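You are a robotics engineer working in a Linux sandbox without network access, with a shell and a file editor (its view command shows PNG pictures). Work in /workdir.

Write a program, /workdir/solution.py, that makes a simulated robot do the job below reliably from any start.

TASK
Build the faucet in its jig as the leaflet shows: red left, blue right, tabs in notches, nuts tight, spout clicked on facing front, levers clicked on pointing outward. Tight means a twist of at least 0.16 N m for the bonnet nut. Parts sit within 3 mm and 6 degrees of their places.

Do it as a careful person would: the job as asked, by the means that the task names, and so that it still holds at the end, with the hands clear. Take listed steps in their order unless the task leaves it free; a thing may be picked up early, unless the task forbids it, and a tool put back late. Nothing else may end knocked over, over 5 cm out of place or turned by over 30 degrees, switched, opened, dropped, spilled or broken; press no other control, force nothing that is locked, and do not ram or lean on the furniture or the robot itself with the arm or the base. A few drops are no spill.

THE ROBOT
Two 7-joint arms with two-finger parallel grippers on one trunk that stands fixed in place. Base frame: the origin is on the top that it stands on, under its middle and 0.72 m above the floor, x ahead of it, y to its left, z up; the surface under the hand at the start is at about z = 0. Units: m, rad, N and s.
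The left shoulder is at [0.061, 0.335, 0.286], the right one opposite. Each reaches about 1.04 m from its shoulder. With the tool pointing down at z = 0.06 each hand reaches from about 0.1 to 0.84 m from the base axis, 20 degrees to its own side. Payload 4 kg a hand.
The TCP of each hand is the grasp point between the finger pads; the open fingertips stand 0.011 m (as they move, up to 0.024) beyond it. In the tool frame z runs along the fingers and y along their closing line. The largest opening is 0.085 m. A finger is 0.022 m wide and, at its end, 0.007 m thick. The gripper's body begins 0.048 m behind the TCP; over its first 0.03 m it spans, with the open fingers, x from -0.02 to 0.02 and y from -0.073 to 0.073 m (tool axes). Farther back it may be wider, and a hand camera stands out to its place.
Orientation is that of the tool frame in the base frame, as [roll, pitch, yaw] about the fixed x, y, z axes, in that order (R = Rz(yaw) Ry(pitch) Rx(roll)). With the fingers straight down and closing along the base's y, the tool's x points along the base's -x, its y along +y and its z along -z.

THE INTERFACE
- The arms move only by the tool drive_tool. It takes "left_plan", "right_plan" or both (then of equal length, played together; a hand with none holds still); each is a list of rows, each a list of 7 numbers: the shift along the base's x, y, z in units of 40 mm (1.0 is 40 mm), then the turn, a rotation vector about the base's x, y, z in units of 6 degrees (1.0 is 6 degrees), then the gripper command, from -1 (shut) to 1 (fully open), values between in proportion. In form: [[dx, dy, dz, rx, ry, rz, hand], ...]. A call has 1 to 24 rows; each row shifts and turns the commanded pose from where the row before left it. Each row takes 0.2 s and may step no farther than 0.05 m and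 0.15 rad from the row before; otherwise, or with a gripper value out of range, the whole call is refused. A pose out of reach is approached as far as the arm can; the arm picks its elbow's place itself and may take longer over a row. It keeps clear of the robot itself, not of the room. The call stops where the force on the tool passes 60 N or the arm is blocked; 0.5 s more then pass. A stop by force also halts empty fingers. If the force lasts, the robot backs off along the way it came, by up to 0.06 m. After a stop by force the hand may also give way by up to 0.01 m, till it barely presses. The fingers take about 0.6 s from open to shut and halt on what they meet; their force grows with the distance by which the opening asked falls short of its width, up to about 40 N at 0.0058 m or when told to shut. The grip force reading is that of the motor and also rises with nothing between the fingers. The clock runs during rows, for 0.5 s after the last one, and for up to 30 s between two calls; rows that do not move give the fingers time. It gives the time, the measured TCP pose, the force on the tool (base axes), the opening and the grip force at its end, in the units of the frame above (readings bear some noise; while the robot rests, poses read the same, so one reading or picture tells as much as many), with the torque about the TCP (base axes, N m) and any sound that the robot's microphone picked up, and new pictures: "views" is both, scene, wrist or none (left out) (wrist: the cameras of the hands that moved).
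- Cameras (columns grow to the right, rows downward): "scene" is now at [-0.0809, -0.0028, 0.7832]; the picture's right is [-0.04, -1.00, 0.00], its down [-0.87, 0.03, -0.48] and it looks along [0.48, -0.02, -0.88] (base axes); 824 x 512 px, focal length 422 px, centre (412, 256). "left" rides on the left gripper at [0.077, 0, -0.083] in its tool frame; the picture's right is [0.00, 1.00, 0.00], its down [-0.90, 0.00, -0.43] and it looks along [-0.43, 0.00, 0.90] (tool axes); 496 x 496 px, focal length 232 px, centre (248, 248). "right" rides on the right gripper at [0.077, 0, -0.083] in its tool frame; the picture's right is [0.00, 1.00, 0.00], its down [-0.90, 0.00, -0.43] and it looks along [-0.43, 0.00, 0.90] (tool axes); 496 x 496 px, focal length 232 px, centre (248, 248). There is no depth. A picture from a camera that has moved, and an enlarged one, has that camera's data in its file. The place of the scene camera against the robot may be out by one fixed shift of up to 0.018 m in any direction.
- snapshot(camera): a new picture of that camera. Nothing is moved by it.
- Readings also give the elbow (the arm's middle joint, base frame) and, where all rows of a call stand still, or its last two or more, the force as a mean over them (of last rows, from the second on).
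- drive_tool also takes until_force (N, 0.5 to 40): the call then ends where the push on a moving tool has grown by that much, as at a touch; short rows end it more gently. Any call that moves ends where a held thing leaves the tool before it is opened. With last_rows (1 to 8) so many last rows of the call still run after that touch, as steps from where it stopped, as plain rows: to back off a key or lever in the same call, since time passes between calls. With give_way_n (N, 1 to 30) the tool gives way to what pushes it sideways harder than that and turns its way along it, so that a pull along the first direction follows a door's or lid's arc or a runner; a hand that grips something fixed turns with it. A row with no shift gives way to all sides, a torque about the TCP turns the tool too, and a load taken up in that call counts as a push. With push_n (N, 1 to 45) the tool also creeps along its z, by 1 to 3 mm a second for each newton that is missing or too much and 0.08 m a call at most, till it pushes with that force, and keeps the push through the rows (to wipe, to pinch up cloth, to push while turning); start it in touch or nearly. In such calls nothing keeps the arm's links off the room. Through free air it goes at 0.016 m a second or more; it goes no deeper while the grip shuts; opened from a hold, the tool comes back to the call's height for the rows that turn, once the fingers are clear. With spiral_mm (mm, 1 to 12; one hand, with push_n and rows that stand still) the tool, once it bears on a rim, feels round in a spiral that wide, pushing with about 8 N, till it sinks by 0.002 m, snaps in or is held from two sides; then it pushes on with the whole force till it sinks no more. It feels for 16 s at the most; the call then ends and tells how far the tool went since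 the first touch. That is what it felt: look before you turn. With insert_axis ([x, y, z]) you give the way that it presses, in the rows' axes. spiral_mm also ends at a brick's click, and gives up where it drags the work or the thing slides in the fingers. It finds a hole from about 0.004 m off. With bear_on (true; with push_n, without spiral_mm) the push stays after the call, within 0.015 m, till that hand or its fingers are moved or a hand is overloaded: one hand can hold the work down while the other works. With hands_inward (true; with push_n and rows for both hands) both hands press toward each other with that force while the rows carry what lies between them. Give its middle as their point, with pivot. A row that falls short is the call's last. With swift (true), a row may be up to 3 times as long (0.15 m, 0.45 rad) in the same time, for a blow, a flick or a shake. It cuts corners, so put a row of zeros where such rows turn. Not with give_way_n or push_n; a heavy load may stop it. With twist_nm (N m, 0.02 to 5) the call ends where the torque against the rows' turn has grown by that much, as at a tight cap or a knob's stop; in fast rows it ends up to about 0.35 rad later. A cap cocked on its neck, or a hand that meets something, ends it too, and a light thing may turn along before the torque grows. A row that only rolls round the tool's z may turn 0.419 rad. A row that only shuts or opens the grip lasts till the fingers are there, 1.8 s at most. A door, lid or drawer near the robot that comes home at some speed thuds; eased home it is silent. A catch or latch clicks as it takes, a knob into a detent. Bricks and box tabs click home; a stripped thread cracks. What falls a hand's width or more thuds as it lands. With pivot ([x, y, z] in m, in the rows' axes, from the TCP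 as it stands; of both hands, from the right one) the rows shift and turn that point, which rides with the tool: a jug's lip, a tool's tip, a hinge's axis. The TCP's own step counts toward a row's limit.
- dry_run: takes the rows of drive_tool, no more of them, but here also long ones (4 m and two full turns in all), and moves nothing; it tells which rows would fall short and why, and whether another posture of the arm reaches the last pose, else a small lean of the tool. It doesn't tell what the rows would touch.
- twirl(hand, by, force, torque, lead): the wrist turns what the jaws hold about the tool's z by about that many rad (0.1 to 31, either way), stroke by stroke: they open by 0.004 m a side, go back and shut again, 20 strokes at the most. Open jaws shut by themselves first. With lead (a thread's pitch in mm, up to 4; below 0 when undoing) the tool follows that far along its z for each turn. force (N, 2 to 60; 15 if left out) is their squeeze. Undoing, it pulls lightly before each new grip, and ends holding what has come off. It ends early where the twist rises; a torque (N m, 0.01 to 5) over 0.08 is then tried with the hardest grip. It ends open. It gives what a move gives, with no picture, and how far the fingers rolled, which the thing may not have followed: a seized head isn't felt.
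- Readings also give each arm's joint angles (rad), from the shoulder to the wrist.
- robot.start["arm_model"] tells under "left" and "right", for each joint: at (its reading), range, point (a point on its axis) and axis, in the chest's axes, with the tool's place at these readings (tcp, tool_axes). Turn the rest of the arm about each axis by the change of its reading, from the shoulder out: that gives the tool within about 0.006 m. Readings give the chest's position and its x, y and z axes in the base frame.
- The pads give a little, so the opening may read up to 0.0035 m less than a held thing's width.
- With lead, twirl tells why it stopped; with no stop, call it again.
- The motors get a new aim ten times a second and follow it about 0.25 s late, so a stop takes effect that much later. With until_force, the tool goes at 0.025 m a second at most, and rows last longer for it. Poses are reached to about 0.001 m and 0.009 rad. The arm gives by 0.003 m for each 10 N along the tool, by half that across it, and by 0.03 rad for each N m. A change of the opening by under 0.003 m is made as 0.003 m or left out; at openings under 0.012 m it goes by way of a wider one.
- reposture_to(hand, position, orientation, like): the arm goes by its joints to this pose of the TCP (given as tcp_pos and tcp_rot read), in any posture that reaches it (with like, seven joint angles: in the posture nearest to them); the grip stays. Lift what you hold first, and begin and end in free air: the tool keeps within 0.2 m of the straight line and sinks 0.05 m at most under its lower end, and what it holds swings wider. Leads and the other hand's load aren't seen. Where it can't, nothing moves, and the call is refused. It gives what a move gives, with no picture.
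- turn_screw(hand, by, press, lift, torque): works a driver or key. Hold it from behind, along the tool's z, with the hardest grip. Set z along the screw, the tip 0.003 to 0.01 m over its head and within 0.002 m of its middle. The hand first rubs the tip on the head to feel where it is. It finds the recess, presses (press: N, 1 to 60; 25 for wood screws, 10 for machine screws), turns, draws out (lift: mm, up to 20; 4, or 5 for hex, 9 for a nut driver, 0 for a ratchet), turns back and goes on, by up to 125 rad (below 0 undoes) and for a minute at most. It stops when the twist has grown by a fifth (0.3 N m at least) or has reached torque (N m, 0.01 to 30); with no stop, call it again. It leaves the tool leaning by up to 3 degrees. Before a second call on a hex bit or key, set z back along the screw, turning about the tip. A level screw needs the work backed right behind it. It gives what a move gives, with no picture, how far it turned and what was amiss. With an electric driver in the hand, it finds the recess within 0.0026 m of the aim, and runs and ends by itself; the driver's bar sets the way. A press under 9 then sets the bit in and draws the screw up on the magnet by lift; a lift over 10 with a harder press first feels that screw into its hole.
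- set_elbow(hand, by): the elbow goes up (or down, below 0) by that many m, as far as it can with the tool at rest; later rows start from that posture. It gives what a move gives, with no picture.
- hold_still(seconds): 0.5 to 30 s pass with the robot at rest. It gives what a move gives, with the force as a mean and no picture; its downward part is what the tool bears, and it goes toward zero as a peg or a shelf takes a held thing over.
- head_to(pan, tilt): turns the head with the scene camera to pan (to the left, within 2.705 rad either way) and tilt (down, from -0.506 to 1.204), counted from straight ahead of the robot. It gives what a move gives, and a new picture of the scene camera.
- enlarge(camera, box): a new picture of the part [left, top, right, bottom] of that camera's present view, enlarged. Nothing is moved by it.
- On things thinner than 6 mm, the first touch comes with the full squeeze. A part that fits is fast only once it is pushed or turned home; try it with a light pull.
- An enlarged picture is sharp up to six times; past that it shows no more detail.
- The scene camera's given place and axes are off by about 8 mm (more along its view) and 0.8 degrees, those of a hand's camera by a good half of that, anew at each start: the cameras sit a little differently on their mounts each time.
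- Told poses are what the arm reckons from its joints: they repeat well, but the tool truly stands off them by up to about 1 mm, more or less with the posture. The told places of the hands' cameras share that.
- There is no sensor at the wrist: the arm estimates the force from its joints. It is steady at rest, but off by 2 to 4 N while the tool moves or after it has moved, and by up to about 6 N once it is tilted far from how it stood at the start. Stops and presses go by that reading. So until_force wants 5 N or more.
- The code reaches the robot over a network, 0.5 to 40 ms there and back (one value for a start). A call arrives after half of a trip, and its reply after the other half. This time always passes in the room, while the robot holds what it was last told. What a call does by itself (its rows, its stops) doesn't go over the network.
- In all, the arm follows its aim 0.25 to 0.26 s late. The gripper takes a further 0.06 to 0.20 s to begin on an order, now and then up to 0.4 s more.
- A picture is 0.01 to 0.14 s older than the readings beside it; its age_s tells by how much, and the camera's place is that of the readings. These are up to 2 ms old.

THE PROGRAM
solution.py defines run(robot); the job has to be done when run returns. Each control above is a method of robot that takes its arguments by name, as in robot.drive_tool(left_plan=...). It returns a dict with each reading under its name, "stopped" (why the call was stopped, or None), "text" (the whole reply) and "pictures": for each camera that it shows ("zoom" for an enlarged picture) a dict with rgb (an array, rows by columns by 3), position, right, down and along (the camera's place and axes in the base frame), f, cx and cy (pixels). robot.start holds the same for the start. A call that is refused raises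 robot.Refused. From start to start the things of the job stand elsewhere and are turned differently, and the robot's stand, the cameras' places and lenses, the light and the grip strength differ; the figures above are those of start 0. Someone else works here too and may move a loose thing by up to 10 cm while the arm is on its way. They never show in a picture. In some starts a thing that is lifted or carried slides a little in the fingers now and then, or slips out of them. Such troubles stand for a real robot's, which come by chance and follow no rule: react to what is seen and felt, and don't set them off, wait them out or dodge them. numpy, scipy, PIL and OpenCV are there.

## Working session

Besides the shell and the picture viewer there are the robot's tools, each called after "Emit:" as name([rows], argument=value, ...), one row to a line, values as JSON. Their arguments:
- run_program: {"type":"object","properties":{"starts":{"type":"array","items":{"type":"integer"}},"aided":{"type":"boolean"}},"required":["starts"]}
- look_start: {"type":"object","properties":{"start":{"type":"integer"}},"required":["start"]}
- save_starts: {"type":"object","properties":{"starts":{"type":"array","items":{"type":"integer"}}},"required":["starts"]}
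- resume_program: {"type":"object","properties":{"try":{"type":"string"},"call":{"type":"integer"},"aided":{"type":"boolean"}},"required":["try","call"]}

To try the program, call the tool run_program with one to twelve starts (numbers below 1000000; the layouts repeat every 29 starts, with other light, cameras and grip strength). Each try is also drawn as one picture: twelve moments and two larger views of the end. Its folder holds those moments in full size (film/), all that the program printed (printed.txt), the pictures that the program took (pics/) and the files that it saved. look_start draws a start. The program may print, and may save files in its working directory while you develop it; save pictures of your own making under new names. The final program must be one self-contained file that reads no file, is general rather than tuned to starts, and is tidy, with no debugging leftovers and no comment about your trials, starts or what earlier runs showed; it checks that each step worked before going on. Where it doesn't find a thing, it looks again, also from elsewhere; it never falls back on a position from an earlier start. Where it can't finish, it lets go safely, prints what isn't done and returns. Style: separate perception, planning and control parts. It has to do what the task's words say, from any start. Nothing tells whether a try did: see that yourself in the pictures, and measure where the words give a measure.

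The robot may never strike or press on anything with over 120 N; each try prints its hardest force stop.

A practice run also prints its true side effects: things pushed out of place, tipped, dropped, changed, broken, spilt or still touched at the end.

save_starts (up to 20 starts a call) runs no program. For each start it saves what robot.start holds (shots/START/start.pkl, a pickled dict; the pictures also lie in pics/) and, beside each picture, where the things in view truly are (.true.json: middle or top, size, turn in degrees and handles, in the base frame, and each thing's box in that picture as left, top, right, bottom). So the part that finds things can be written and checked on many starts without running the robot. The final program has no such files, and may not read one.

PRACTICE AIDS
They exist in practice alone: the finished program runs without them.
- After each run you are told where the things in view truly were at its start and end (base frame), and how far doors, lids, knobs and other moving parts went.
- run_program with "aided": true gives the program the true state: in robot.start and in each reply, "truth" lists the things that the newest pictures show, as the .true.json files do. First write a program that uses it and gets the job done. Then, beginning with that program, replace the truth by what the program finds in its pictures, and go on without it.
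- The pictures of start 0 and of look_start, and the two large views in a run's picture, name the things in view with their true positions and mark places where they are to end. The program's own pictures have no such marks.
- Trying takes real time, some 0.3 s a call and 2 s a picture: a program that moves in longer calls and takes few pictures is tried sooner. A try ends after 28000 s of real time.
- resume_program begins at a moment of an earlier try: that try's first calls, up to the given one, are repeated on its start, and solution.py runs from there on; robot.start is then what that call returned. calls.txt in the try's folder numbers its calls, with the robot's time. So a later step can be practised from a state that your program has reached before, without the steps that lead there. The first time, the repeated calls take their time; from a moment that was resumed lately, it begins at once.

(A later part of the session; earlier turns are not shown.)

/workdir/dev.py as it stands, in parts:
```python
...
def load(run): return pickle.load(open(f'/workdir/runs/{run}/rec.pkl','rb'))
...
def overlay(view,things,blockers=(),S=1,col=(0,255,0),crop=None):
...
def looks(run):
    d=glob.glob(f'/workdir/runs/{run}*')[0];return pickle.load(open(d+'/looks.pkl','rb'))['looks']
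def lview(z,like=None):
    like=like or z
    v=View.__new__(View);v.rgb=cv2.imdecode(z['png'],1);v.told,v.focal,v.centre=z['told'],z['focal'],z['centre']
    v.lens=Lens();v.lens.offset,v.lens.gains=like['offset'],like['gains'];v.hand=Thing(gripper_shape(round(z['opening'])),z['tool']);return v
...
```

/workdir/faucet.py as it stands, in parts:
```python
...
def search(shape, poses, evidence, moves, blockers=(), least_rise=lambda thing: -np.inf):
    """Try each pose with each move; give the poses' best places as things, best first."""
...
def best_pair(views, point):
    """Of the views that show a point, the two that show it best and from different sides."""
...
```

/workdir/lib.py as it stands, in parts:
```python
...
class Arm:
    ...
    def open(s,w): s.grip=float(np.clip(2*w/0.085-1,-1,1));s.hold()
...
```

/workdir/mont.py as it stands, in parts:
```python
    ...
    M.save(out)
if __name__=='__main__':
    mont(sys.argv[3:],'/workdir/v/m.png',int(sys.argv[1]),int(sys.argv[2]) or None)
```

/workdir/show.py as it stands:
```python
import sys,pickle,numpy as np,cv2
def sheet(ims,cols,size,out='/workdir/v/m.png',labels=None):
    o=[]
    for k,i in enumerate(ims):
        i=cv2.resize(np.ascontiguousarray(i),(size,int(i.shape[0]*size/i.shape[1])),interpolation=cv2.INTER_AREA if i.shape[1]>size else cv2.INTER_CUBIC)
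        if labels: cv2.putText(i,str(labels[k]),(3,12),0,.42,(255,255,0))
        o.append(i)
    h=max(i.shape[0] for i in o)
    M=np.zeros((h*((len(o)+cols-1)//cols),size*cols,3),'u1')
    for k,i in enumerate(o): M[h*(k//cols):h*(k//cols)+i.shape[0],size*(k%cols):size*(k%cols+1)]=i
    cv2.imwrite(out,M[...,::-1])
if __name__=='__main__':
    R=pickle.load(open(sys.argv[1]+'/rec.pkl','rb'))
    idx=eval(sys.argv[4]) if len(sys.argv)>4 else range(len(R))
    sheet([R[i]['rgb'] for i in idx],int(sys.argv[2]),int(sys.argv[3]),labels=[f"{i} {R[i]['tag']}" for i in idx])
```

Emit:
run_program(starts=[121,122,125,128,101,103,104,108,110,112,114,116], aided=true)

```text
start 121: the program ran to its end; ended at 1481 s after 886 calls; force stops 0; side effects: none; picture: runs/031_start121/film.png
truly, at the start (base frame, m): red valve cartridge middle [0.541, 0.12, 0.042], turned -64.0 degrees; packing ring middle [0.63, 0.082, 0.022], turned 180.0 degrees; handle bell middle [0.184, 0.157, 0.023], turned 103.0 degrees; blue valve cartridge middle [0.59, 0.112, 0.042], turned 150.0 degrees; packing ring middle [0.63, 0.017, 0.022], turned 180.0 degrees; handle bell middle [0.24, -0.027, 0.035], turned -111.0 degrees; spout collar middle [0.512, -0.008, 0.023], turned 59.0 degrees; lift rod middle [0.64, -0.053, 0.051], turned -180.0 degrees; bonnet nut middle [0.695, 0.082, 0.02], turned 180.0 degrees; red dot lever middle [0.135, 0.053, 0.024], turned 90.0 degrees; bonnet nut middle [0.695, 0.012, 0.02], turned 180.0 degrees; blue dot lever middle [0.195, 0.053, 0.024], turned -90.0 degrees; gooseneck spout middle [0.415, -0.058, 0.082], turned -90.0 degrees; faucet body middle [0.42, 0.062, 0.06], turned 180.0 degrees; faucet parts board middle [0.42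, -0.008, 0.036], turned 180.0 degrees; leaflet middle [0.406, -0.268, 0.133], turned 178.0 degrees
truly, at the end (base frame, m): red valve cartridge middle [0.471, 0.062, 0.094], turned 0.0 degrees; packing ring middle [0.471, 0.062, 0.092], turned -172.0 degrees; handle bell middle [0.368, 0.062, 0.087], turned 88.0 degrees; blue valve cartridge middle [0.369, 0.061, 0.094], turned -180.0 degrees; packing ring middle [0.44, 0.044, 0.066], turned 150.0 degrees; handle bell middle [0.47, 0.063, 0.089], turned -78.0 degrees; spout collar middle [0.419, 0.062, 0.075], turned 90.0 degrees; lift rod middle [0.419, 0.042, 0.103], turned 167.0 degrees; bonnet nut middle [0.47, 0.063, 0.089], turned -165.0 degrees; red dot lever middle [0.494, 0.062, 0.125], turned 179.0 degrees; blue dot lever middle [0.344, 0.061, 0.125], turned -179.0 degrees; gooseneck spout middle [0.419, 0.107, 0.157], turned -179.0 degrees; leaflet middle [0.406, -0.268, 0.133], turned 178.0 degrees
IMPASSE no loose ring is to be seen
Not fitted: right ring

start 122: the program ran to its end; ended at 3721 s after 2383 calls; force stops 0; side effects: none; picture: runs/031_start122/film.png
truly, at the start (base frame, m): red valve cartridge middle [0.7, 0.175, 0.03], turned 130.0 degrees; packing ring middle [0.63, 0.082, 0.022], turned 180.0 degrees; handle bell middle [0.208, 0.179, 0.023], turned 8.0 degrees; blue valve cartridge middle [0.527, 0.033, 0.042], turned 48.0 degrees; packing ring middle [0.63, 0.017, 0.022], turned 180.0 degrees; handle bell middle [0.191, -0.026, 0.035], turned -86.0 degrees; spout collar middle [0.562, 0.158, 0.011], turned -33.0 degrees; lift rod middle [0.64, -0.053, 0.051], turned -180.0 degrees; bonnet nut middle [0.695, 0.082, 0.02], turned 180.0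 degrees; red dot lever middle [0.135, 0.053, 0.024], turned 90.0 degrees; bonnet nut middle [0.693, 0.029, 0.02], turned 157.0 degrees; blue dot lever middle [0.195, 0.053, 0.024], turned -90.0 degrees; gooseneck spout middle [0.415, -0.058, 0.082], turned -90.0 degrees; leaflet middle [0.411, -0.284, 0.133], turned -179.0 degrees; faucet body middle [0.42, 0.062, 0.06], turned 180.0 degrees; faucet parts board middle [0.42, -0.008, 0.036], turned 180.0 degrees
truly, at the end (base frame, m): red valve cartridge middle [0.471, 0.062, 0.094], turned 180.0 degrees; packing ring middle [0.47, 0.062, 0.092], turned 130.0 degrees; handle bell middle [0.471, 0.062, 0.087], turned 1.0 degrees; blue valve cartridge middle [0.369, 0.062, 0.094], turned 0.0 degrees; packing ring middle [0.448, -0.022, 0.014], turned -172.0 degrees; handle bell middle [0.369, 0.061, 0.087], turned -61.0 degrees; spout collar middle [0.42, 0.063, 0.075], turned -179.0 degrees; lift rod middle [0.417, 0.028, 0.068], turned 114.0 degrees; bonnet nut middle [0.47, 0.063, 0.089], turned 106.0 degrees; red dot lever middle [0.494, 0.062, 0.125], turned 180.0 degrees; bonnet nut middle [0.666, -0.066, 0.02], turned 149.0 degrees; blue dot lever middle [0.344, 0.063, 0.125], turned 180.0 degrees; gooseneck spout middle [0.419, 0.108, 0.157], turned -180.0 degrees; leaflet middle [0.411, -0.284, 0.133], turned -179.0 degrees
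right ring: the part is not where it was expected
right ring: the part is not where it was expected
right ring: the part is not where it was expected
right ring: the part is not where it was expected
right ring: the part is not where it was expected
right ring: the part is not where it was expected
right ring: the part is not where it was expected
right ring: the part is not where it was expected
right ring: the part is not where it was expected
IMPASSE no loose ring is to be seen
left nut: the fingers did not close on the part
left nut: the part is not where it was expected
right nut: the fingers cannot get at the part
right nut: the fingers cannot get at the part
right nut: the fingers cannot get at the part
right nut: the fingers cannot get at the part
right nut: the fingers cannot get at the part
right nut: the fingers cannot get at the part
right nut: the fingers cannot get at the part
right nut: the fingers cannot get at the part
right nut: the fingers cannot get at the part
right nut: the fingers cannot get at the part
right nut: the fingers cannot get at the part
right nut: the fingers cannot get at the part
right nut: the fingers cannot get at the part
right nut: the fingers cannot get at the part
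IMPASSE the right nut could not be fitted
lift rod: the part is not to be seen at its place
lift rod: the part is not where it was expected
lift rod: the part is not where it was expected
lift rod: the part is not where it was expected
lift rod: the part is not where it was expected
lift rod: the part is not where it was expected
lift rod: the part is not where it was expected
lift rod: the part is not where it was expected
lift rod: the part is not where it was expected
lift rod: the part is not where it was expected
IMPASSE no loose rod is to be seen
Not fitted: right ring, right nut, lift rod

start 125: the program ran to its end; ended at 616 s after 448 calls; force stops 0; side effects: none; picture: runs/031_start125/film.png
truly, at the start (base frame, m): red valve cartridge middle [0.288, -0.149, 0.03], turned -34.0 degrees; packing ring middle [0.17, -0.082, 0.022], turned 0.0 degrees; handle bell middle [0.623, 0.036, 0.035], turned -154.0 degrees; blue valve cartridge middle [0.085, 0.039, 0.042], turned -137.0 degrees; packing ring middle [0.17, -0.017, 0.022], turned 0.0 degrees; handle bell middle [0.522, -0.002, 0.035], turned -80.0 degrees; spout collar middle [0.23, 0.053, 0.023], turned 0.0 degrees; lift rod middle [0.16, 0.053, 0.051], turned 0.0 degrees; bonnet nut middle [0.105, -0.082, 0.02], turned 0.0 degrees; red dot lever middle [0.694, -0.054, 0.016], turned -176.0 degrees; bonnet nut middle [0.105, -0.012, 0.02], turned 0.0 degrees; blue dot lever middle [0.605, -0.053, 0.024], turned 90.0 degrees; gooseneck spout middle [0.385, 0.058, 0.082], turned 90.0 degrees; leaflet middle [0.416, 0.271, 0.133], turned 2.0 degrees; faucet body middle [0.38, -0.062, 0.06], turned 0.0 degrees; faucet parts board middle [0.38, 0.008, 0.036], turned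 0.0 degrees
truly, at the end (base frame, m): red valve cartridge middle [0.329, -0.062, 0.094], turned -1.0 degrees; packing ring middle [0.329, -0.063, 0.092], turned -22.0 degrees; handle bell middle [0.623, 0.036, 0.035], turned -154.0 degrees; blue valve cartridge middle [0.431, -0.062, 0.094], turned 179.0 degrees; packing ring middle [0.431, -0.062, 0.092], turned -15.0 degrees; handle bell middle [0.522, -0.002, 0.035], turned -80.0 degrees; spout collar middle [0.23, 0.053, 0.023], turned 0.0 degrees; lift rod middle [0.16, 0.053, 0.051], turned 0.0 degrees; bonnet nut middle [0.42, -0.119, 0.02], turned 1.0 degrees; red dot lever middle [0.694, -0.053, 0.016], turned 178.0 degrees; bonnet nut middle [0.105, -0.012, 0.02], turned 0.0 degrees; blue dot lever middle [0.605, -0.053, 0.024], turned 90.0 degrees; gooseneck spout middle [0.385, 0.058, 0.082], turned 90.0 degrees; leaflet middle [0.416, 0.271, 0.133], turned 2.0 degrees
left nut: it found no way there; nothing moved
Giving up it found no way there; nothing moved
Not fitted: left nut, right nut, collar, left bell, right bell, lift rod, spout, left lever, right lever

start 128: the program ran to its end; ended at 2128 s after 1240 calls; force stops 0; side effects: none; picture: runs/031_start128/film.png
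truly, at the start (base frame, m): red valve cartridge middle [0.546, 0.087, 0.042], turned 21.0 degrees; packing ring middle [0.63, 0.082, 0.022], turned -180.0 degrees; handle bell middle [0.229, -0.034, 0.035], turned -154.0 degrees; blue valve cartridge middle [0.528, 0.17, 0.03], turned -179.0 degrees; packing ring middle [0.63, 0.017, 0.022], turned -180.0 degrees; handle bell middle [0.189, 0.154, 0.023], turned -152.0 degrees; spout collar middle [0.54, 0.016, 0.023], turned -129.0 degrees; lift rod middle [0.639, -0.054, 0.051], turned -180.0 degrees; bonnet nut middle [0.695, 0.082, 0.02], turned -180.0 degrees; red dot lever middle [0.135, 0.053, 0.024], turned 90.0 degrees; bonnet nut middle [0.706, -0.001, 0.02], turned 35.0 degrees; blue dot lever middle [0.195, 0.053, 0.024], turned -90.0 degrees; gooseneck spout middle [0.415, -0.058, 0.082], turned -90.0 degrees; leaflet middle [0.431, -0.275, 0.133], turned -179.0 degrees; faucet body middle [0.42, 0.062, 0.06], turned 180.0 degrees; faucet parts board middle [0.42, -0.008, 0.036], turned 180.0 degrees
truly, at the end (base frame, m): red valve cartridge middle [0.471, 0.061, 0.094], turned 1.0 degrees; packing ring middle [0.471, 0.061, 0.092], turned 81.0 degrees; handle bell middle [0.471, 0.06, 0.087], turned -133.0 degrees; blue valve cartridge middle [0.369, 0.061, 0.094], turned 180.0 degrees; packing ring middle [0.369, 0.061, 0.092], turned 159.0 degrees; handle bell middle [0.367, 0.062, 0.087], turned -147.0 degrees; spout collar middle [0.419, 0.061, 0.075], turned -169.0 degrees; lift rod middle [0.489, 0.006, 0.017], turned 104.0 degrees; red dot lever middle [0.494, 0.061, 0.125], turned -180.0 degrees; bonnet nut middle [0.368, 0.061, 0.089], turned 152.0 degrees; blue dot lever middle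 [0.344, 0.062, 0.125], turned 179.0 degrees; gooseneck spout middle [0.489, 0.128, 0.053], turned 65.0 degrees; leaflet middle [0.431, -0.275, 0.133], turned -179.0 degrees
right nut: the fingers did not close on the part
right nut: the part is not where it was expected
lift rod: the fingers cannot get at the part
lift rod: the fingers cannot get at the part
lift rod: the fingers cannot get at the part
lift rod: the fingers cannot get at the part
lift rod: the fingers cannot get at the part
lift rod: the fingers cannot get at the part
lift rod: the fingers cannot get at the part
lift rod: the fingers cannot get at the part
lift rod: the fingers cannot get at the part
lift rod: the fingers cannot get at the part
lift rod: the fingers cannot get at the part
lift rod: the fingers cannot get at the part
lift rod: the fingers cannot get at the part
IMPASSE the lift rod could not be fitted
spout: the part does not go on to its place
spout: the part is not where it was expected
spout: the part is not to be seen at its place
spout: the part is not where it was expected
IMPASSE no loose spout is to be seen
Not fitted: lift rod, spout

start 101: the program ran to its end; ended at 2363 s after 1450 calls; force stops 0; side effects: fc bell1 on the floor; picture: runs/031_start101/film.png
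truly, at the start (base frame, m): red valve cartridge middle [0.493, 0.152, 0.03], turned -29.0 degrees; packing ring middle [0.63, 0.082, 0.022], turned 180.0 degrees; handle bell middle [0.178, -0.038, 0.035], turned -82.0 degrees; blue valve cartridge middle [0.553, 0.049, 0.042], turned 171.0 degrees; packing ring middle [0.63, 0.017, 0.022], turned -180.0 degrees; handle bell middle [0.319, -0.034, 0.035], turned 3.0 degrees; spout collar middle [0.497, -0.013, 0.023], turned -21.0 degrees; lift rod middle [0.64, -0.053, 0.051], turned -180.0 degrees; bonnet nut middle [0.695, 0.082, 0.02], turned 180.0 degrees; red dot lever middle [0.135, 0.053, 0.024], turned 90.0 degrees; bonnet nut middle [0.696, 0.031, 0.02], turned 101.0 degrees; blue dot lever middle [0.195, 0.053, 0.024], turned -90.0 degrees; gooseneck spout middle [0.415, -0.058, 0.082], turned -90.0 degrees; leaflet middle [0.43, -0.269, 0.133], turned -179.0 degrees; faucet body middle [0.42, 0.062, 0.06], turned 180.0 degrees; faucet parts board middle [0.42, -0.008, 0.036], turned 180.0 degrees
truly, at the end (base frame, m): red valve cartridge middle [0.472, 0.062, 0.094], turned 0.0 degrees; packing ring middle [0.472, 0.063, 0.092], turned -143.0 degrees; handle bell middle [0.472, 0.063, 0.087], turned -45.0 degrees; blue valve cartridge middle [0.37, 0.062, 0.094], turned 180.0 degrees; handle bell middle [0.836, 0.492, -0.698], turned -40.0 degrees; spout collar middle [0.421, 0.062, 0.075], turned -143.0 degrees; lift rod middle [0.419, 0.041, 0.103], turned 174.0 degrees; bonnet nut middle [0.471, 0.063, 0.089], turned -163.0 degrees; red dot lever middle [0.495, 0.063, 0.125], turned 180.0 degrees; bonnet nut middle [0.369, 0.062, 0.089], turned -178.0 degrees; blue dot lever middle [0.345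, 0.062, 0.125], turned -179.0 degrees; gooseneck spout middle [0.637, 0.364, 0.011], turned 82.0 degrees; leaflet middle [0.43, -0.269, 0.133], turned -179.0 degrees
right cartridge: the fingers cannot get at the part
IMPASSE no loose bell is to be seen
spout: the fingers did not close on the part
spout: the fingers did not close on the part
spout: the part is not to be seen at its place
spout: the part is not where it was expected
spout: the part does not go on to its place
spout: the part is not where it was expected
spout: the part is not to be seen at its place
spout: the part is not where it was expected
IMPASSE no loose spout is to be seen
Not fitted: right bell, spout

start 103: the program ran to its end; ended at 1662 s after 965 calls; force stops 0; side effects: none; picture: runs/031_start103/film.png
truly, at the start (base frame, m): red valve cartridge middle [0.515, 0.149, 0.03], turned 158.0 degrees; packing ring middle [0.63, 0.082, 0.022], turned 180.0 degrees; handle bell middle [0.265, 0.077, 0.035], turned -180.0 degrees; blue valve cartridge middle [0.525, 0.002, 0.042], turned 133.0 degrees; packing ring middle [0.63, 0.017, 0.022], turned 180.0 degrees; handle bell middle [0.193, 0.164, 0.023], turned -76.0 degrees; spout collar middle [0.568, 0.168, 0.011], turned 91.0 degrees; lift rod middle [0.64, -0.053, 0.051], turned -180.0 degrees; bonnet nut middle [0.707, 0.091, 0.02], turned -148.0 degrees; red dot lever middle [0.135, 0.053, 0.024], turned 90.0 degrees; bonnet nut middle [0.688, -0.008, 0.02], turned 57.0 degrees; blue dot lever middle [0.195, 0.053, 0.024], turned -90.0 degrees; gooseneck spout middle [0.415, -0.058, 0.082], turned -90.0 degrees; leaflet middle [0.457, -0.284, 0.133], turned 179.0 degrees; faucet body middle [0.42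, 0.062, 0.06], turned 180.0 degrees; faucet parts board middle [0.42, -0.008, 0.036], turned 180.0 degrees
truly, at the end (base frame, m): red valve cartridge middle [0.471, 0.062, 0.094], turned -180.0 degrees; packing ring middle [0.471, 0.061, 0.092], turned 137.0 degrees; handle bell middle [0.472, 0.061, 0.087], turned -164.0 degrees; blue valve cartridge middle [0.369, 0.061, 0.094], turned 180.0 degrees; packing ring middle [0.369, 0.061, 0.092], turned 100.0 degrees; handle bell middle [0.369, 0.063, 0.087], turned -68.0 degrees; spout collar middle [0.42, 0.061, 0.075], turned 86.0 degrees; lift rod middle [0.421, 0.041, 0.103], turned 165.0 degrees; red dot lever middle [0.495, 0.062, 0.125], turned 179.0 degrees; bonnet nut middle [0.471, 0.062, 0.089], turned -134.0 degrees; blue dot lever middle [0.345, 0.062, 0.125], turned 179.0 degrees; gooseneck spout middle [0.396, -0.013, 0.042], turned -89.0 degrees; leaflet middle [0.457, -0.284, 0.133], turned 179.0 degrees
right ring: the fingers cannot get at the part
collar: the hand was stopped on its way: stopped in row 1 (left hand): the held thing left the tool; the commanded pose is now the measured one
IMPASSE no loose spout is to be seen
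right lever: the fingers did not close on the part
Not fitted: spout

start 104: the program ran to its end; ended at 1410 s after 750 calls; force stops 0; side effects: fc lever hot is still touched; picture: runs/031_start104/film.png
truly, at the start (base frame, m): red valve cartridge middle [0.725, 0.175, 0.03], turned 115.0 degrees; packing ring middle [0.63, 0.082, 0.022], turned 180.0 degrees; handle bell middle [0.209, 0.173, 0.023], turned -153.0 degrees; blue valve cartridge middle [0.503, 0.176, 0.03], turned -147.0 degrees; packing ring middle [0.63, 0.017, 0.022], turned 180.0 degrees; handle bell middle [0.275, -0.009, 0.035], turned 177.0 degrees; spout collar middle [0.559, 0.155, 0.011], turned 67.0 degrees; lift rod middle [0.64, -0.053, 0.051], turned -180.0 degrees; bonnet nut middle [0.7, 0.071, 0.02], turned -179.0 degrees; red dot lever middle [0.135, 0.053, 0.024], turned 90.0 degrees; bonnet nut middle [0.708, 0.009, 0.02], turned 48.0 degrees; blue dot lever middle [0.195, 0.053, 0.024], turned -90.0 degrees; gooseneck spout middle [0.415, -0.058, 0.082], turned -90.0 degrees; faucet body middle [0.42, 0.062, 0.06], turned 180.0 degrees; leaflet middle [0.421, -0.257, 0.133], turned -180.0 degrees; faucet parts board middle [0.42, -0.008, 0.036], turned 180.0 degrees
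truly, at the end (base frame, m): red valve cartridge middle [0.472, 0.062, 0.094], turned -180.0 degrees; packing ring middle [0.472, 0.062, 0.092], turned 180.0 degrees; handle bell middle [0.37, 0.061, 0.087], turned 174.0 degrees; blue valve cartridge middle [0.37, 0.062, 0.094], turned -180.0 degrees; packing ring middle [0.37, 0.062, 0.092], turned 162.0 degrees; handle bell middle [0.472, 0.063, 0.087], turned -155.0 degrees; spout collar middle [0.421, 0.062, 0.075], turned 109.0 degrees; lift rod middle [0.51, 0.007, 0.017], turned -106.0 degrees; bonnet nut middle [0.471, 0.063, 0.089], turned 46.0 degrees; red dot lever middle [0.424, 0.123, 0.321], turned 102.0 degrees; bonnet nut middle [0.369, 0.062, 0.089], turned -33.0 degrees; blue dot lever middle [0.195, 0.053, 0.024], turned -90.0 degrees; gooseneck spout middle [0.43, 0.071, 0.061], turned 178.0 degrees; faucet body middle [0.42, 0.062, 0.06], turned -180.0 degrees; faucet parts board middle [0.42, -0.008, 0.036], turned -180.0 degrees; leaflet middle [0.421, -0.257, 0.133], turned -180.0 degrees
lift rod: the fingers cannot get at the part
lift rod: the fingers cannot get at the part
lift rod: the fingers cannot get at the part
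lift rod: the fingers cannot get at the part
lift rod: the fingers cannot get at the part
lift rod: the fingers cannot get at the part
lift rod: the fingers cannot get at the part
lift rod: the fingers cannot get at the part
lift rod: the fingers cannot get at the part
lift rod: the fingers cannot get at the part
lift rod: the fingers cannot get at the part
lift rod: the fingers cannot get at the part
lift rod: the fingers cannot get at the part
IMPASSE the lift rod could not be fitted
IMPASSE no loose spout is to be seen
left lever: it found no way there; nothing moved
Giving up it found no way there; nothing moved
^^^^^^^^^^^^^^^^^^^^^^^^^^^^^^^^^^^^^^^^^^^^^^^^^^^^^^^^^^^^^^^^^^^^^^^^^^^^^^^^^^^^^^^^^^^^^^^^
        orientation=Rotation.from_matrix(self.easy_pose[:3, :3]).as_euler('xyz').tolist()))
        ^^^^^^^^^^^^^^^^^^^^^^^^^^^^^^^^^^^^^^^^^^^^^^^^^^^^^^^^^^^^^^^^^^^^^^^^^^^^^^^^^^
  File "solution.py", line 2414, in call
    try: r = f(**k)
             ~^^^^^
           ~~~~~~~~~~~~^^
Refused: it found no way there; nothing moved

start 108: the program ran to its end; ended at 1839 s after 1043 calls; force stops 0; side effects: none; picture: runs/031_start108/film.png
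truly, at the start (base frame, m): red valve cartridge middle [0.544, 0.167, 0.03], turned -37.0 degrees; packing ring middle [0.63, 0.082, 0.022], turned 180.0 degrees; handle bell middle [0.265, 0.077, 0.035], turned -180.0 degrees; blue valve cartridge middle [0.592, -0.028, 0.042], turned -75.0 degrees; packing ring middle [0.63, 0.017, 0.022], turned -180.0 degrees; handle bell middle [0.295, -0.012, 0.035], turned -26.0 degrees; spout collar middle [0.635, 0.168, 0.011], turned 78.0 degrees; lift rod middle [0.64, -0.053, 0.051], turned -180.0 degrees; bonnet nut middle [0.695, 0.082, 0.02], turned 180.0 degrees; red dot lever middle [0.135, 0.053, 0.024], turned 90.0 degrees; bonnet nut middle [0.695, 0.012, 0.02], turned 180.0 degrees; blue dot lever middle [0.195, 0.053, 0.024], turned -90.0 degrees; gooseneck spout middle [0.415, -0.058, 0.082], turned -90.0 degrees; leaflet middle [0.446, -0.265, 0.133], turned -178.0 degrees; faucet body middle [0.42, 0.062, 0.06], turned 180.0 degrees; faucet parts board middle [0.42, -0.008, 0.036], turned 180.0 degrees
truly, at the end (base frame, m): red valve cartridge middle [0.471, 0.062, 0.094], turned 0.0 degrees; packing ring middle [0.47, 0.062, 0.092], turned 172.0 degrees; handle bell middle [0.369, 0.063, 0.087], turned -177.0 degrees; blue valve cartridge middle [0.369, 0.061, 0.094], turned 0.0 degrees; packing ring middle [0.369, 0.061, 0.092], turned -14.0 degrees; handle bell middle [0.471, 0.061, 0.087], turned -13.0 degrees; spout collar middle [0.419, 0.062, 0.075], turned 42.0 degrees; lift rod middle [0.436, -0.02, 0.017], turned 86.0 degrees; bonnet nut middle [0.47, 0.062, 0.089], turned 47.0 degrees; red dot lever middle [0.494, 0.062, 0.125], turned 178.0 degrees; bonnet nut middle [0.368, 0.062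, 0.089], turned 32.0 degrees; blue dot lever middle [0.344, 0.062, 0.125], turned -180.0 degrees; gooseneck spout middle [0.491, 0.093, 0.05], turned 17.0 degrees; leaflet middle [0.446, -0.265, 0.133], turned -178.0 degrees
right cartridge: the part is no longer where it was
right cartridge: the part is not where it was expected
lift rod: the fingers cannot get at the part
lift rod: the fingers cannot get at the part
lift rod: the fingers cannot get at the part
lift rod: the fingers cannot get at the part
lift rod: the fingers cannot get at the part
lift rod: the fingers cannot get at the part
lift rod: the fingers cannot get at the part
lift rod: the fingers cannot get at the part
lift rod: the fingers cannot get at the part
lift rod: the fingers cannot get at the part
lift rod: the fingers cannot get at the part
lift rod: the fingers cannot get at the part
lift rod: the fingers cannot get at the part
IMPASSE the lift rod could not be fitted
spout: the part is not to be seen at its place
spout: the part is not where it was expected
IMPASSE no loose spout is to be seen
Not fitted: lift rod, spout

start 110: the program ran to its end; ended at 1066 s after 607 calls; force stops 0; side effects: none; picture: runs/031_start110/film.png
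truly, at the start (base frame, m): red valve cartridge middle [0.332, 0.005, 0.042], turned -16.0 degrees; packing ring middle [0.17, -0.082, 0.022], turned 0.0 degrees; handle bell middle [0.535, -0.077, 0.035], turned 0.0 degrees; blue valve cartridge middle [0.276, 0.023, 0.042], turned 15.0 degrees; packing ring middle [0.17, -0.017, 0.022], turned 0.0 degrees; handle bell middle [0.535, 0.008, 0.035], turned 0.0 degrees; spout collar middle [0.172, -0.172, 0.011], turned -144.0 degrees; lift rod middle [0.16, 0.053, 0.051], turned 0.0 degrees; bonnet nut middle [0.105, -0.082, 0.02], turned 0.0 degrees; red dot lever middle [0.689, -0.051, 0.017], turned 168.0 degrees; bonnet nut middle [0.105, -0.012, 0.02], turned 0.0 degrees; blue dot lever middle [0.605, -0.053, 0.024], turned 90.0 degrees; gooseneck spout middle [0.385, 0.058, 0.082], turned 90.0 degrees; leaflet middle [0.44, 0.269, 0.133], turned 4.0 degrees; faucet body middle [0.38, -0.062, 0.06], turned 0.0 degrees; faucet parts board middle [0.38, 0.008, 0.036], turned 0.0 degrees
truly, at the end (base frame, m): red valve cartridge middle [0.368, 0.014, 0.021], turned -31.0 degrees; handle bell middle [0.544, -0.074, 0.035], turned -5.0 degrees; blue valve cartridge middle [0.431, -0.062, 0.094], turned 0.0 degrees; packing ring middle [0.17, -0.017, 0.022], turned 0.0 degrees; handle bell middle [0.431, -0.064, 0.087], turned -12.0 degrees; spout collar middle [0.38, -0.063, 0.075], turned -85.0 degrees; lift rod middle [0.38, -0.038, 0.103], turned -53.0 degrees; red dot lever middle [0.689, -0.051, 0.017], turned 173.0 degrees; bonnet nut middle [0.105, -0.012, 0.02], turned 0.0 degrees; blue dot lever middle [0.455, -0.062, 0.125], turned 1.0 degrees; gooseneck spout middle [0.398, 0.014, 0.042],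 turned 86.0 degrees; leaflet middle [0.44, 0.269, 0.133], turned 4.0 degrees
left cartridge: the fingers cannot get at the part
left cartridge: the fingers cannot get at the part
left cartridge: the fingers cannot get at the part
left cartridge: the fingers cannot get at the part
left cartridge: the fingers cannot get at the part
left cartridge: the fingers cannot get at the part
left cartridge: the fingers cannot get at the part
left cartridge: the fingers cannot get at the part
left cartridge: the fingers cannot get at the part
left cartridge: the fingers cannot get at the part
left cartridge: the fingers cannot get at the part
left cartridge: the fingers cannot get at the part
left cartridge: the fingers cannot get at the part
IMPASSE the left cartridge could not be fitted
IMPASSE no loose spout is to be seen
Not fitted: left cartridge, left ring, left nut, left bell, spout, left lever

start 112: the program ran to its end; ended at 1061 s after 636 calls; force stops 0; side effects: none; picture: runs/031_start112/film.png
truly, at the start (base frame, m): red valve cartridge middle [0.681, 0.152, 0.03], turned -40.0 degrees; packing ring middle [0.63, 0.082, 0.022], turned 180.0 degrees; handle bell middle [0.217, 0.176, 0.023], turned -81.0 degrees; blue valve cartridge middle [0.458, -0.015, 0.042], turned -165.0 degrees; packing ring middle [0.63, 0.017, 0.022], turned 180.0 degrees; handle bell middle [0.283, 0.008, 0.035], turned 13.0 degrees; spout collar middle [0.544, 0.145, 0.011], turned 55.0 degrees; lift rod middle [0.64, -0.053, 0.051], turned -180.0 degrees; bonnet nut middle [0.677, 0.067, 0.02], turned -20.0 degrees; red dot lever middle [0.135, 0.053, 0.024], turned 90.0 degrees; bonnet nut middle [0.695, 0.012, 0.02], turned 180.0 degrees; blue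 dot lever middle [0.195, 0.053, 0.024], turned -90.0 degrees; gooseneck spout middle [0.415, -0.058, 0.082], turned -90.0 degrees; leaflet middle [0.441, -0.266, 0.133], turned -177.0 degrees; faucet body middle [0.42, 0.062, 0.06], turned 180.0 degrees; faucet parts board middle [0.42, -0.008, 0.036], turned 180.0 degrees
truly, at the end (base frame, m): red valve cartridge middle [0.471, 0.062, 0.094], turned 0.0 degrees; packing ring middle [0.471, 0.062, 0.092], turned 172.0 degrees; handle bell middle [0.217, 0.176, 0.023], turned -81.0 degrees; blue valve cartridge middle [0.351, 0.01, 0.021], turned 63.0 degrees; packing ring middle [0.623, 0.02, 0.022], turned -156.0 degrees; handle bell middle [0.47, 0.063, 0.087], turned 50.0 degrees; spout collar middle [0.419, 0.063, 0.075], turned -178.0 degrees; lift rod middle [0.422, 0.04, 0.103], turned 176.0 degrees; bonnet nut middle [0.471, 0.062, 0.089], turned -133.0 degrees; red dot lever middle [0.495, 0.062, 0.125], turned 179.0 degrees; bonnet nut middle [0.695, 0.012, 0.02], turned -180.0 degrees; blue dot lever middle [0.194, 0.053, 0.024], turned -90.0 degrees; gooseneck spout middle [0.42, 0.107, 0.157], turned 180.0 degrees; leaflet middle [0.441, -0.266, 0.133], turned -177.0 degrees
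right cartridge: the fingers cannot get at the part
right cartridge: the fingers cannot get at the part
right cartridge: the fingers cannot get at the part
right cartridge: the fingers cannot get at the part
right cartridge: the fingers cannot get at the part
right cartridge: the fingers cannot get at the part
right cartridge: the fingers cannot get at the part
right cartridge: the fingers cannot get at the part
right cartridge: the fingers cannot get at the part
right cartridge: the fingers cannot get at the part
right cartridge: the fingers cannot get at the part
right cartridge: the fingers cannot get at the part
right cartridge: the fingers cannot get at the part
IMPASSE the right cartridge could not be fitted
Not fitted: right cartridge, right ring, right nut, right bell, right lever

start 114: the program ran to its end; ended at 1523 s after 918 calls; force stops 0; side effects: none; picture: runs/031_start114/film.png
truly, at the start (base frame, m): red valve cartridge middle [0.608, 0.137, 0.03], turned -41.0 degrees; packing ring middle [0.63, 0.082, 0.022], turned 180.0 degrees; handle bell middle [0.286, -0.031, 0.035], turned 128.0 degrees; blue valve cartridge middle [0.649, 0.177, 0.03], turned -88.0 degrees; packing ring middle [0.63, 0.017, 0.022], turned -180.0 degrees; handle bell middle [0.175, 0.149, 0.029], turned 97.0 degrees; spout collar middle [0.496, -0.006, 0.023], turned 166.0 degrees; lift rod middle [0.64, -0.053, 0.051], turned -180.0 degrees; bonnet nut middle [0.695, 0.082, 0.02], turned 180.0 degrees; red dot lever middle [0.135, 0.053, 0.024], turned 90.0 degrees; bonnet nut middle [0.695, 0.012, 0.02], turned 180.0 degrees; blue dot lever middle [0.195, 0.053, 0.024], turned -90.0 degrees; gooseneck spout middle [0.415, -0.058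, 0.082], turned -90.0 degrees; leaflet middle [0.438, -0.277, 0.133], turned -179.0 degrees; faucet body middle [0.42, 0.062, 0.06], turned 180.0 degrees; faucet parts board middle [0.42, -0.008, 0.036], turned 180.0 degrees
truly, at the end (base frame, m): red valve cartridge middle [0.471, 0.062, 0.094], turned 0.0 degrees; packing ring middle [0.471, 0.061, 0.092], turned 178.0 degrees; handle bell middle [0.47, 0.062, 0.087], turned 157.0 degrees; blue valve cartridge middle [0.369, 0.061, 0.094], turned -180.0 degrees; handle bell middle [0.368, 0.061, 0.087], turned 23.0 degrees; spout collar middle [0.419, 0.061, 0.075], turned 149.0 degrees; lift rod middle [0.418, 0.039, 0.103], turned 121.0 degrees; bonnet nut middle [0.47, 0.062, 0.089], turned 47.0 degrees; red dot lever middle [0.494, 0.063, 0.125], turned -180.0 degrees; blue dot lever middle [0.344, 0.061, 0.125], turned -180.0 degrees; gooseneck spout middle [0.419, 0.107, 0.157], turned -180.0 degrees; leaflet middle [0.438, -0.277, 0.133], turned -179.0 degrees
right ring: the fingers cannot get at the part
The faucet is built.

start 116: the program ran to its end; ended at 1531 s after 1040 calls; force stops 1, the hardest at 60 N; side effects: fc nut0 is still touched; picture: runs/031_start116/film.png
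truly, at the start (base frame, m): red valve cartridge middle [0.293, 0.043, 0.042], turned -111.0 degrees; packing ring middle [0.17, -0.082, 0.022], turned 0.0 degrees; handle bell middle [0.588, -0.154, 0.028], turned -123.0 degrees; blue valve cartridge middle [0.014, -0.082, 0.009], turned -90.0 degrees; packing ring middle [0.17, -0.017, 0.022], turned 0.0 degrees; handle bell middle [0.528, 0.044, 0.035], turned 171.0 degrees; spout collar middle [0.237, 0.039, 0.023], turned -84.0 degrees; lift rod middle [0.16, 0.053, 0.051], turned 0.0 degrees; bonnet nut middle [0.105, -0.082, 0.02], turned 0.0 degrees; red dot lever middle [0.667, -0.054, 0.02], turned 4.0 degrees; bonnet nut middle [0.105, -0.012, 0.02], turned 0.0 degrees; blue dot lever middle [0.605, -0.053, 0.024], turned 90.0 degrees; gooseneck spout middle [0.385, 0.058, 0.082], turned 90.0 degrees; faucet body middle [0.38, -0.062, 0.06], turned 0.0 degrees; leaflet middle [0.414, 0.282, 0.133], turned 0.0 degrees; faucet parts board middle [0.38, 0.008, 0.036], turned 0.0 degrees
truly, at the end (base frame, m): red valve cartridge middle [0.329, -0.062, 0.094], turned -179.0 degrees; packing ring middle [0.328, -0.061, 0.092], turned -121.0 degrees; handle bell middle [0.588, -0.154, 0.028], turned -124.0 degrees; blue valve cartridge middle [0.431, -0.062, 0.094], turned -1.0 degrees; packing ring middle [0.295, -0.039, 0.05], turned 19.0 degrees; handle bell middle [0.528, 0.044, 0.035], turned 171.0 degrees; spout collar middle [0.237, 0.039, 0.023], turned -84.0 degrees; lift rod middle [0.16, 0.053, 0.051], turned 0.0 degrees; bonnet nut middle [0.42, -0.121, 0.319], turned 0.0 degrees; red dot lever middle [0.667, -0.054, 0.02], turned 4.0 degrees; bonnet nut middle [0.105, -0.012, 0.02],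 turned 0.0 degrees; blue dot lever middle [0.605, -0.053, 0.024], turned 90.0 degrees; gooseneck spout middle [0.386, 0.058, 0.082], turned 90.0 degrees; faucet body middle [0.38, -0.063, 0.06], turned 0.0 degrees; leaflet middle [0.414, 0.282, 0.133], turned 0.0 degrees; faucet parts board middle [0.38, 0.008, 0.036], turned 0.0 degrees
left cartridge: the fingers did not close on the part
left cartridge: the fingers did not close on the part
left ring: the fingers did not close on the part
right ring: the part is not where it was expected
right ring: the part is not where it was expected
right ring: the part is not where it was expected
right ring: the part is not where it was expected
right ring: the part is not where it was expected
right ring: the part is not where it was expected
right ring: the part is not where it was expected
IMPASSE no loose ring is to be seen
left nut: it found no way there; nothing moved
Giving up it found no way there; nothing moved
^^^^^^^^^^^^^^^^^^^^^^^^^^^^^^^^^^^^^^^^^^^^^^^^^^^^^^^^^^^^^^^^^^^^^^^^^^^^^^^^^^^^^^^^^^^^^^^^
        orientation=Rotation.from_matrix(self.easy_pose[:3, :3]).as_euler('xyz').tolist()))
        ^^^^^^^^^^^^^^^^^^^^^^^^^^^^^^^^^^^^^^^^^^^^^^^^^^^^^^^^^^^^^^^^^^^^^^^^^^^^^^^^^^
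  File "solution.py", line 2414, in call
    try: r = f(**k)
             ~^^^^^
           ~~~~~~~~~~~~^^
Refused: it found no way there; nothing moved
```

```bash
cd /workdir && rm hook.py
du -sh runs/031_*/looks.pkl | tr '\n' ' '; for s in 125 104 116; do echo "== $s"; grep -B7 -m1 "REFUSED" runs/031_start$s/log.txt | sed 's/  */ /g' | cut -c1-200; done; grep -h -A1 " take_easy_posture" runs/03[01]_*/log.txt | grep -v "^ *[0-9] \|^--" | sed 's/  */ /g' | cut -c1-150 | grep " take_easy"
```

```text
125M	runs/031_start101/looks.pkl 77M	runs/031_start103/looks.pkl 57M	runs/031_start104/looks.pkl 80M	runs/031_start108/looks.pkl 50M	runs/031_start110/looks.pkl 45M	runs/031_start112/looks.pkl 74M	runs/031_start114/looks.pkl 95M	runs/031_start116/looks.pkl 78M	runs/031_start121/looks.pkl 297M	runs/031_start122/looks.pkl 31M	runs/031_start125/looks.pkl 129M	runs/031_start128/looks.pkl == 125
 429 settle asked [-1. 0.5 0.9] [-0. -0. 0.] got [-0.9 1. 1.2] [ 0.2 0.1 -0.1] lag [ 0.7 0.3 -0.5] [0.1 0. 0.4]
 430 . drive_tool {'until_force': 9} t 596.1 [105.7 -81.6 40.9] F [-0.3 -0.2 -0.5] w 45.1 None 
 431 settle asked [ 0.4 -0.5 -1.4] [-0. -0. 0.] got [-0.1 -0.8 -2. ] [ 0.1 0. -0. ] lag [-0.3 -0. 0.1] [0.1 0. 0.4]
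 432 grip 30.7
 432 <take opening 30.7 of 31 
 434 carry
 435 take_easy_posture [-116. -21. -126. 82. -17. 85. 81.] [ 420.6 -119.7 339.9 -0. 0.1 -88.7]
 436 REFUSED reposture_to it found no way there; nothing moved
== 104
 733 settle asked [-1.4 1. 0.5] [-0. 0. -0.] got [-1.6 0.9 0.5] [-0.1 -0. 0. ] lag [ 0.6 0.3 -0.4] [-0.1 0.1 -0.2]
 734 . drive_tool {'until_force': 9} t 1392.2 [118.3 93.6 38.7] F [-0.1 -0.5 0.6] w 23.7 None 
 735 grip 9.2
 735 <take opening 9.2 of 9.4 
 737 set_down
 738 ELBOW set from -25.11 to -5.22 [ 71.9 159.2 669.9] moved [ 0. -0.5 0.3]
 740 take_easy_posture [-116. -24. -128. 78. -12. 89. 68.] [419.5 119.9 339.4 6.5 1. 98.1]
 741 REFUSED reposture_to it found no way there; nothing moved
== 116
1023 <quality 0.75 [104.7 -81.5 13.1 0.2 0.1] ERR[-0.3 0.5 1.2 0.2 0.1] 
1024 settle asked [ 0.6 1.3 -0.1] [-0. -0. -0.] got [1. 1.1 0.4] [ 0.2 0.1 -0. ] lag [-0.2 -0.5 0.5] [-0. 0. -0.2]
1025 . drive_tool {'until_force': 9} t 1515.6 [105.3 -81.2 40.6] F [ 0.6 -0.4 1.1] w 45.2 None 
1026 grip 30.8
1026 <take opening 30.8 of 31 
1028 carry
1029 take_easy_posture [-116. -21. -127. 82. -17. 85. 79.] [ 419.4 -120.2 340.1 0.1 0.2 -90.1]
1030 REFUSED reposture_to it found no way there; nothing moved
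 740 take_easy_posture [-116. -24. -128. 78. -12. 89. 68.] [419.5 119.9 339.4 6.5 1. 98.1]
 File "solution.py", line 1829, in take_easy_posture
 745 take_easy_posture [-138. -18. -163. 79. 1. 87. 56.] [420. 120.6 340.4 6.6 0.6 97.8]
 File "solution.py", line 1829, in take_easy_posture
 749 take_easy_posture [-127. -20. -147. 79. -5. 87. 61.] [419.9 120.7 339.8 6.6 0.6 97.8]
 File "solution.py", line 1829, in take_easy_posture
 File "solution.py", line 1829, in take_easy_posture
 156 take_easy_posture [-116. -21. -127. 82. -16. 85. -101.] [420.3 120. 340.6 0.1 0. 269.7]
1029 take_easy_posture [-116. -21. -127. 82. -17. 85. 79.] [ 419.4 -120.2 340.1 0.1 0.2 -90.1]
 File "solution.py", line 1829, in take_easy_posture
1034 take_easy_posture [-123. -18. -138. 83. -12. 84. 75.] [ 419.9 -120.5 340.1 0.2 0.1 -90.1]
 File "solution.py", line 1829, in take_easy_posture
1039 take_easy_posture [-133. -16. -153. 83. -8. 83. 71.] [ 420. -120. 339.5 0.2 0.1 -89.6]
 File "solution.py", line 1829, in take_easy_posture
 File "solution.py", line 1829, in take_easy_posture
2141 take_easy_posture [-120. -19. -134. 82. -14. 84. 106.] [419.9 119.6 340.9 -0. -0. 60.1]
 435 take_easy_posture [-116. -21. -126. 82. -17. 85. 81.] [ 420.6 -119.7 339.9 -0. 0.1 -88.7]
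 File "solution.py", line 1829, in take_easy_posture
 440 take_easy_posture [-122. -18. -137. 82. -12. 84. 76.] [ 420.2 -120. 340.6 -0. 0. -89.2]
 File "solution.py", line 1829, in take_easy_posture
 444 take_easy_posture [-122. -18. -137. 83. -12. 84. 76.] [ 420.3 -119.6 339.5 -0. 0. -89.2]
```

```bash
cd /workdir && export OPENBLAS_NUM_THREADS=1 PYTHONPATH=$PYTHONPATH:/workdir && grep -B3 "^ 156 *take_easy" runs/031_start116/log.txt | cut -c1-100; grep -B3 "^2141 *take_easy" runs/031_start122/log.txt | cut -c1-100; cat > t/cut.py <<'E'
"""keep, for each impasse, the last survey rounds as a small test case"""
from dev import *
import re,os
os.makedirs('t/cases',exist_ok=True)
for d in sorted(glob.glob(f'runs/{sys.argv[1]}*')):
    L=None;last=-1;first=0;place=''
    for l in open(d+'/log.txt'):
        m=re.search(r'<look (\d+)',l)
        if m:last=int(m[1])
        m=re.search(r' fill (.*?) =',l)
        if m:place=m[1];first=last+1
        if 'IMPASSE' in l:
            L=L or looks(d[5:]);ks=range(first,last+1)
            wide=[k for k in ks if 'wide_views' in L[k]['tag']][-18:];close=[k for k in ks if 'close_views' in L[k]['tag']][-6:]
            n=f"{d[5:8]}_{d.split('start')[1]}_{place.split()[-1]}"
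            pickle.dump(dict(wide=[L[k] for k in wide],close=[L[k] for k in close],place=place,start=int(d.split('start')[1])),open(f't/cases/{n}.pkl','wb'));print(n,first,last,len(wide),close)
E
python t/cut.py 031; cat > t/vc.py <<'E'
from dev import *
C={'031_121_ring':(440,44,66),'031_122_ring':(448,-22,14),'031_116_ring':(295,-39,50),'031_122_rod':(417,28,68),'031_128_spout':(489,128,53),'031_101_spout':(637,364,11),'031_103_spout':(396,-13,42),'031_104_spout':(430,71,61),'031_108_spout':(491,93,50),'031_110_spout':(398,14,42),'031_110_cartridge':(368,14,21),'031_112_cartridge':(351,10,21),'031_122_nut':(666,-66,20),'031_128_rod':(489,6,17),'031_108_rod':(436,-20,17)}
if __name__=='__main__':
  ims=[]
  for n,P in C.items():
    c=pickle.load(open(f't/cases/{n}.pkl','rb'));P=np.array(P,float)
    v=best_pair([lview(z) for z in c['wide']],P)[0]
    im=overlay(v,[],S=2,crop=(P,90)).copy();cv2.putText(im,n[4:],(5,22),0,.8,(0,255,0),2);ims.append(im)
  sheet(ims,5,330)
E
python t/vc.py
```

```text
2137   take
2138    grip 36.5
2139    ELBOW set from -21.55 to -6.41 [ 68.8 221.1 692.9] moved [ 0.  -0.1  0.1]
2141    take_easy_posture [-120.  -19. -134.   82.  -14.   84.  106.] [419.9 119.6 340.9  -0.   -0. 
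031_101_bell 162 199 18 [168, 169]
031_101_spout 206 344 18 [303, 304, 305, 306, 313, 314]
031_103_spout 148 188 18 [148, 149, 157, 158]
031_104_rod 107 141 6 [136, 137, 138, 139, 140, 141]
031_104_spout 142 182 18 [142, 143, 151, 152]
031_108_rod 128 162 6 [157, 158, 159, 160, 161, 162]
031_108_spout 163 240 18 [199, 200, 201, 202, 209, 210]
031_110_cartridge 10 48 6 [43, 44, 45, 46, 47, 48]
031_110_spout 88 128 18 [88, 89, 97, 98]
031_112_cartridge 29 67 6 [62, 63, 64, 65, 66, 67]
031_116_ring 84 320 18 [261, 262, 281, 282, 289, 290]
031_121_ring 37 77 18 [37, 38, 46, 47]
031_122_ring 28 338 18 [273, 274, 299, 300, 307, 308]
031_122_nut 365 392 0 [387, 388, 389, 390, 391, 392]
031_122_rod 435 793 18 [722, 723, 754, 755, 762, 763]
031_128_rod 152 186 6 [181, 182, 183, 184, 185, 186]
031_128_spout 187 291 18 [250, 251, 252, 253, 260, 261]Traceback (most recent call last):
  File "/workdir/t/vc.py", line 7, in <module>
    v=best_pair([lview(z) for z in c['wide']],P)[0]
      ~~~~~~~~~~~~~~~~~~~~~~~~~~~~~~~~~~~~~~~~~~^^^
IndexError: list index out of range
```

```bash
cd /workdir && export OPENBLAS_NUM_THREADS=1 PYTHONPATH=$PYTHONPATH:/workdir && sed -i "s/for z in c\['wide'\]\]/for z in c['wide'] or c['close']]/" t/vc.py && python t/vc.py
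```

```text
(no output)
```

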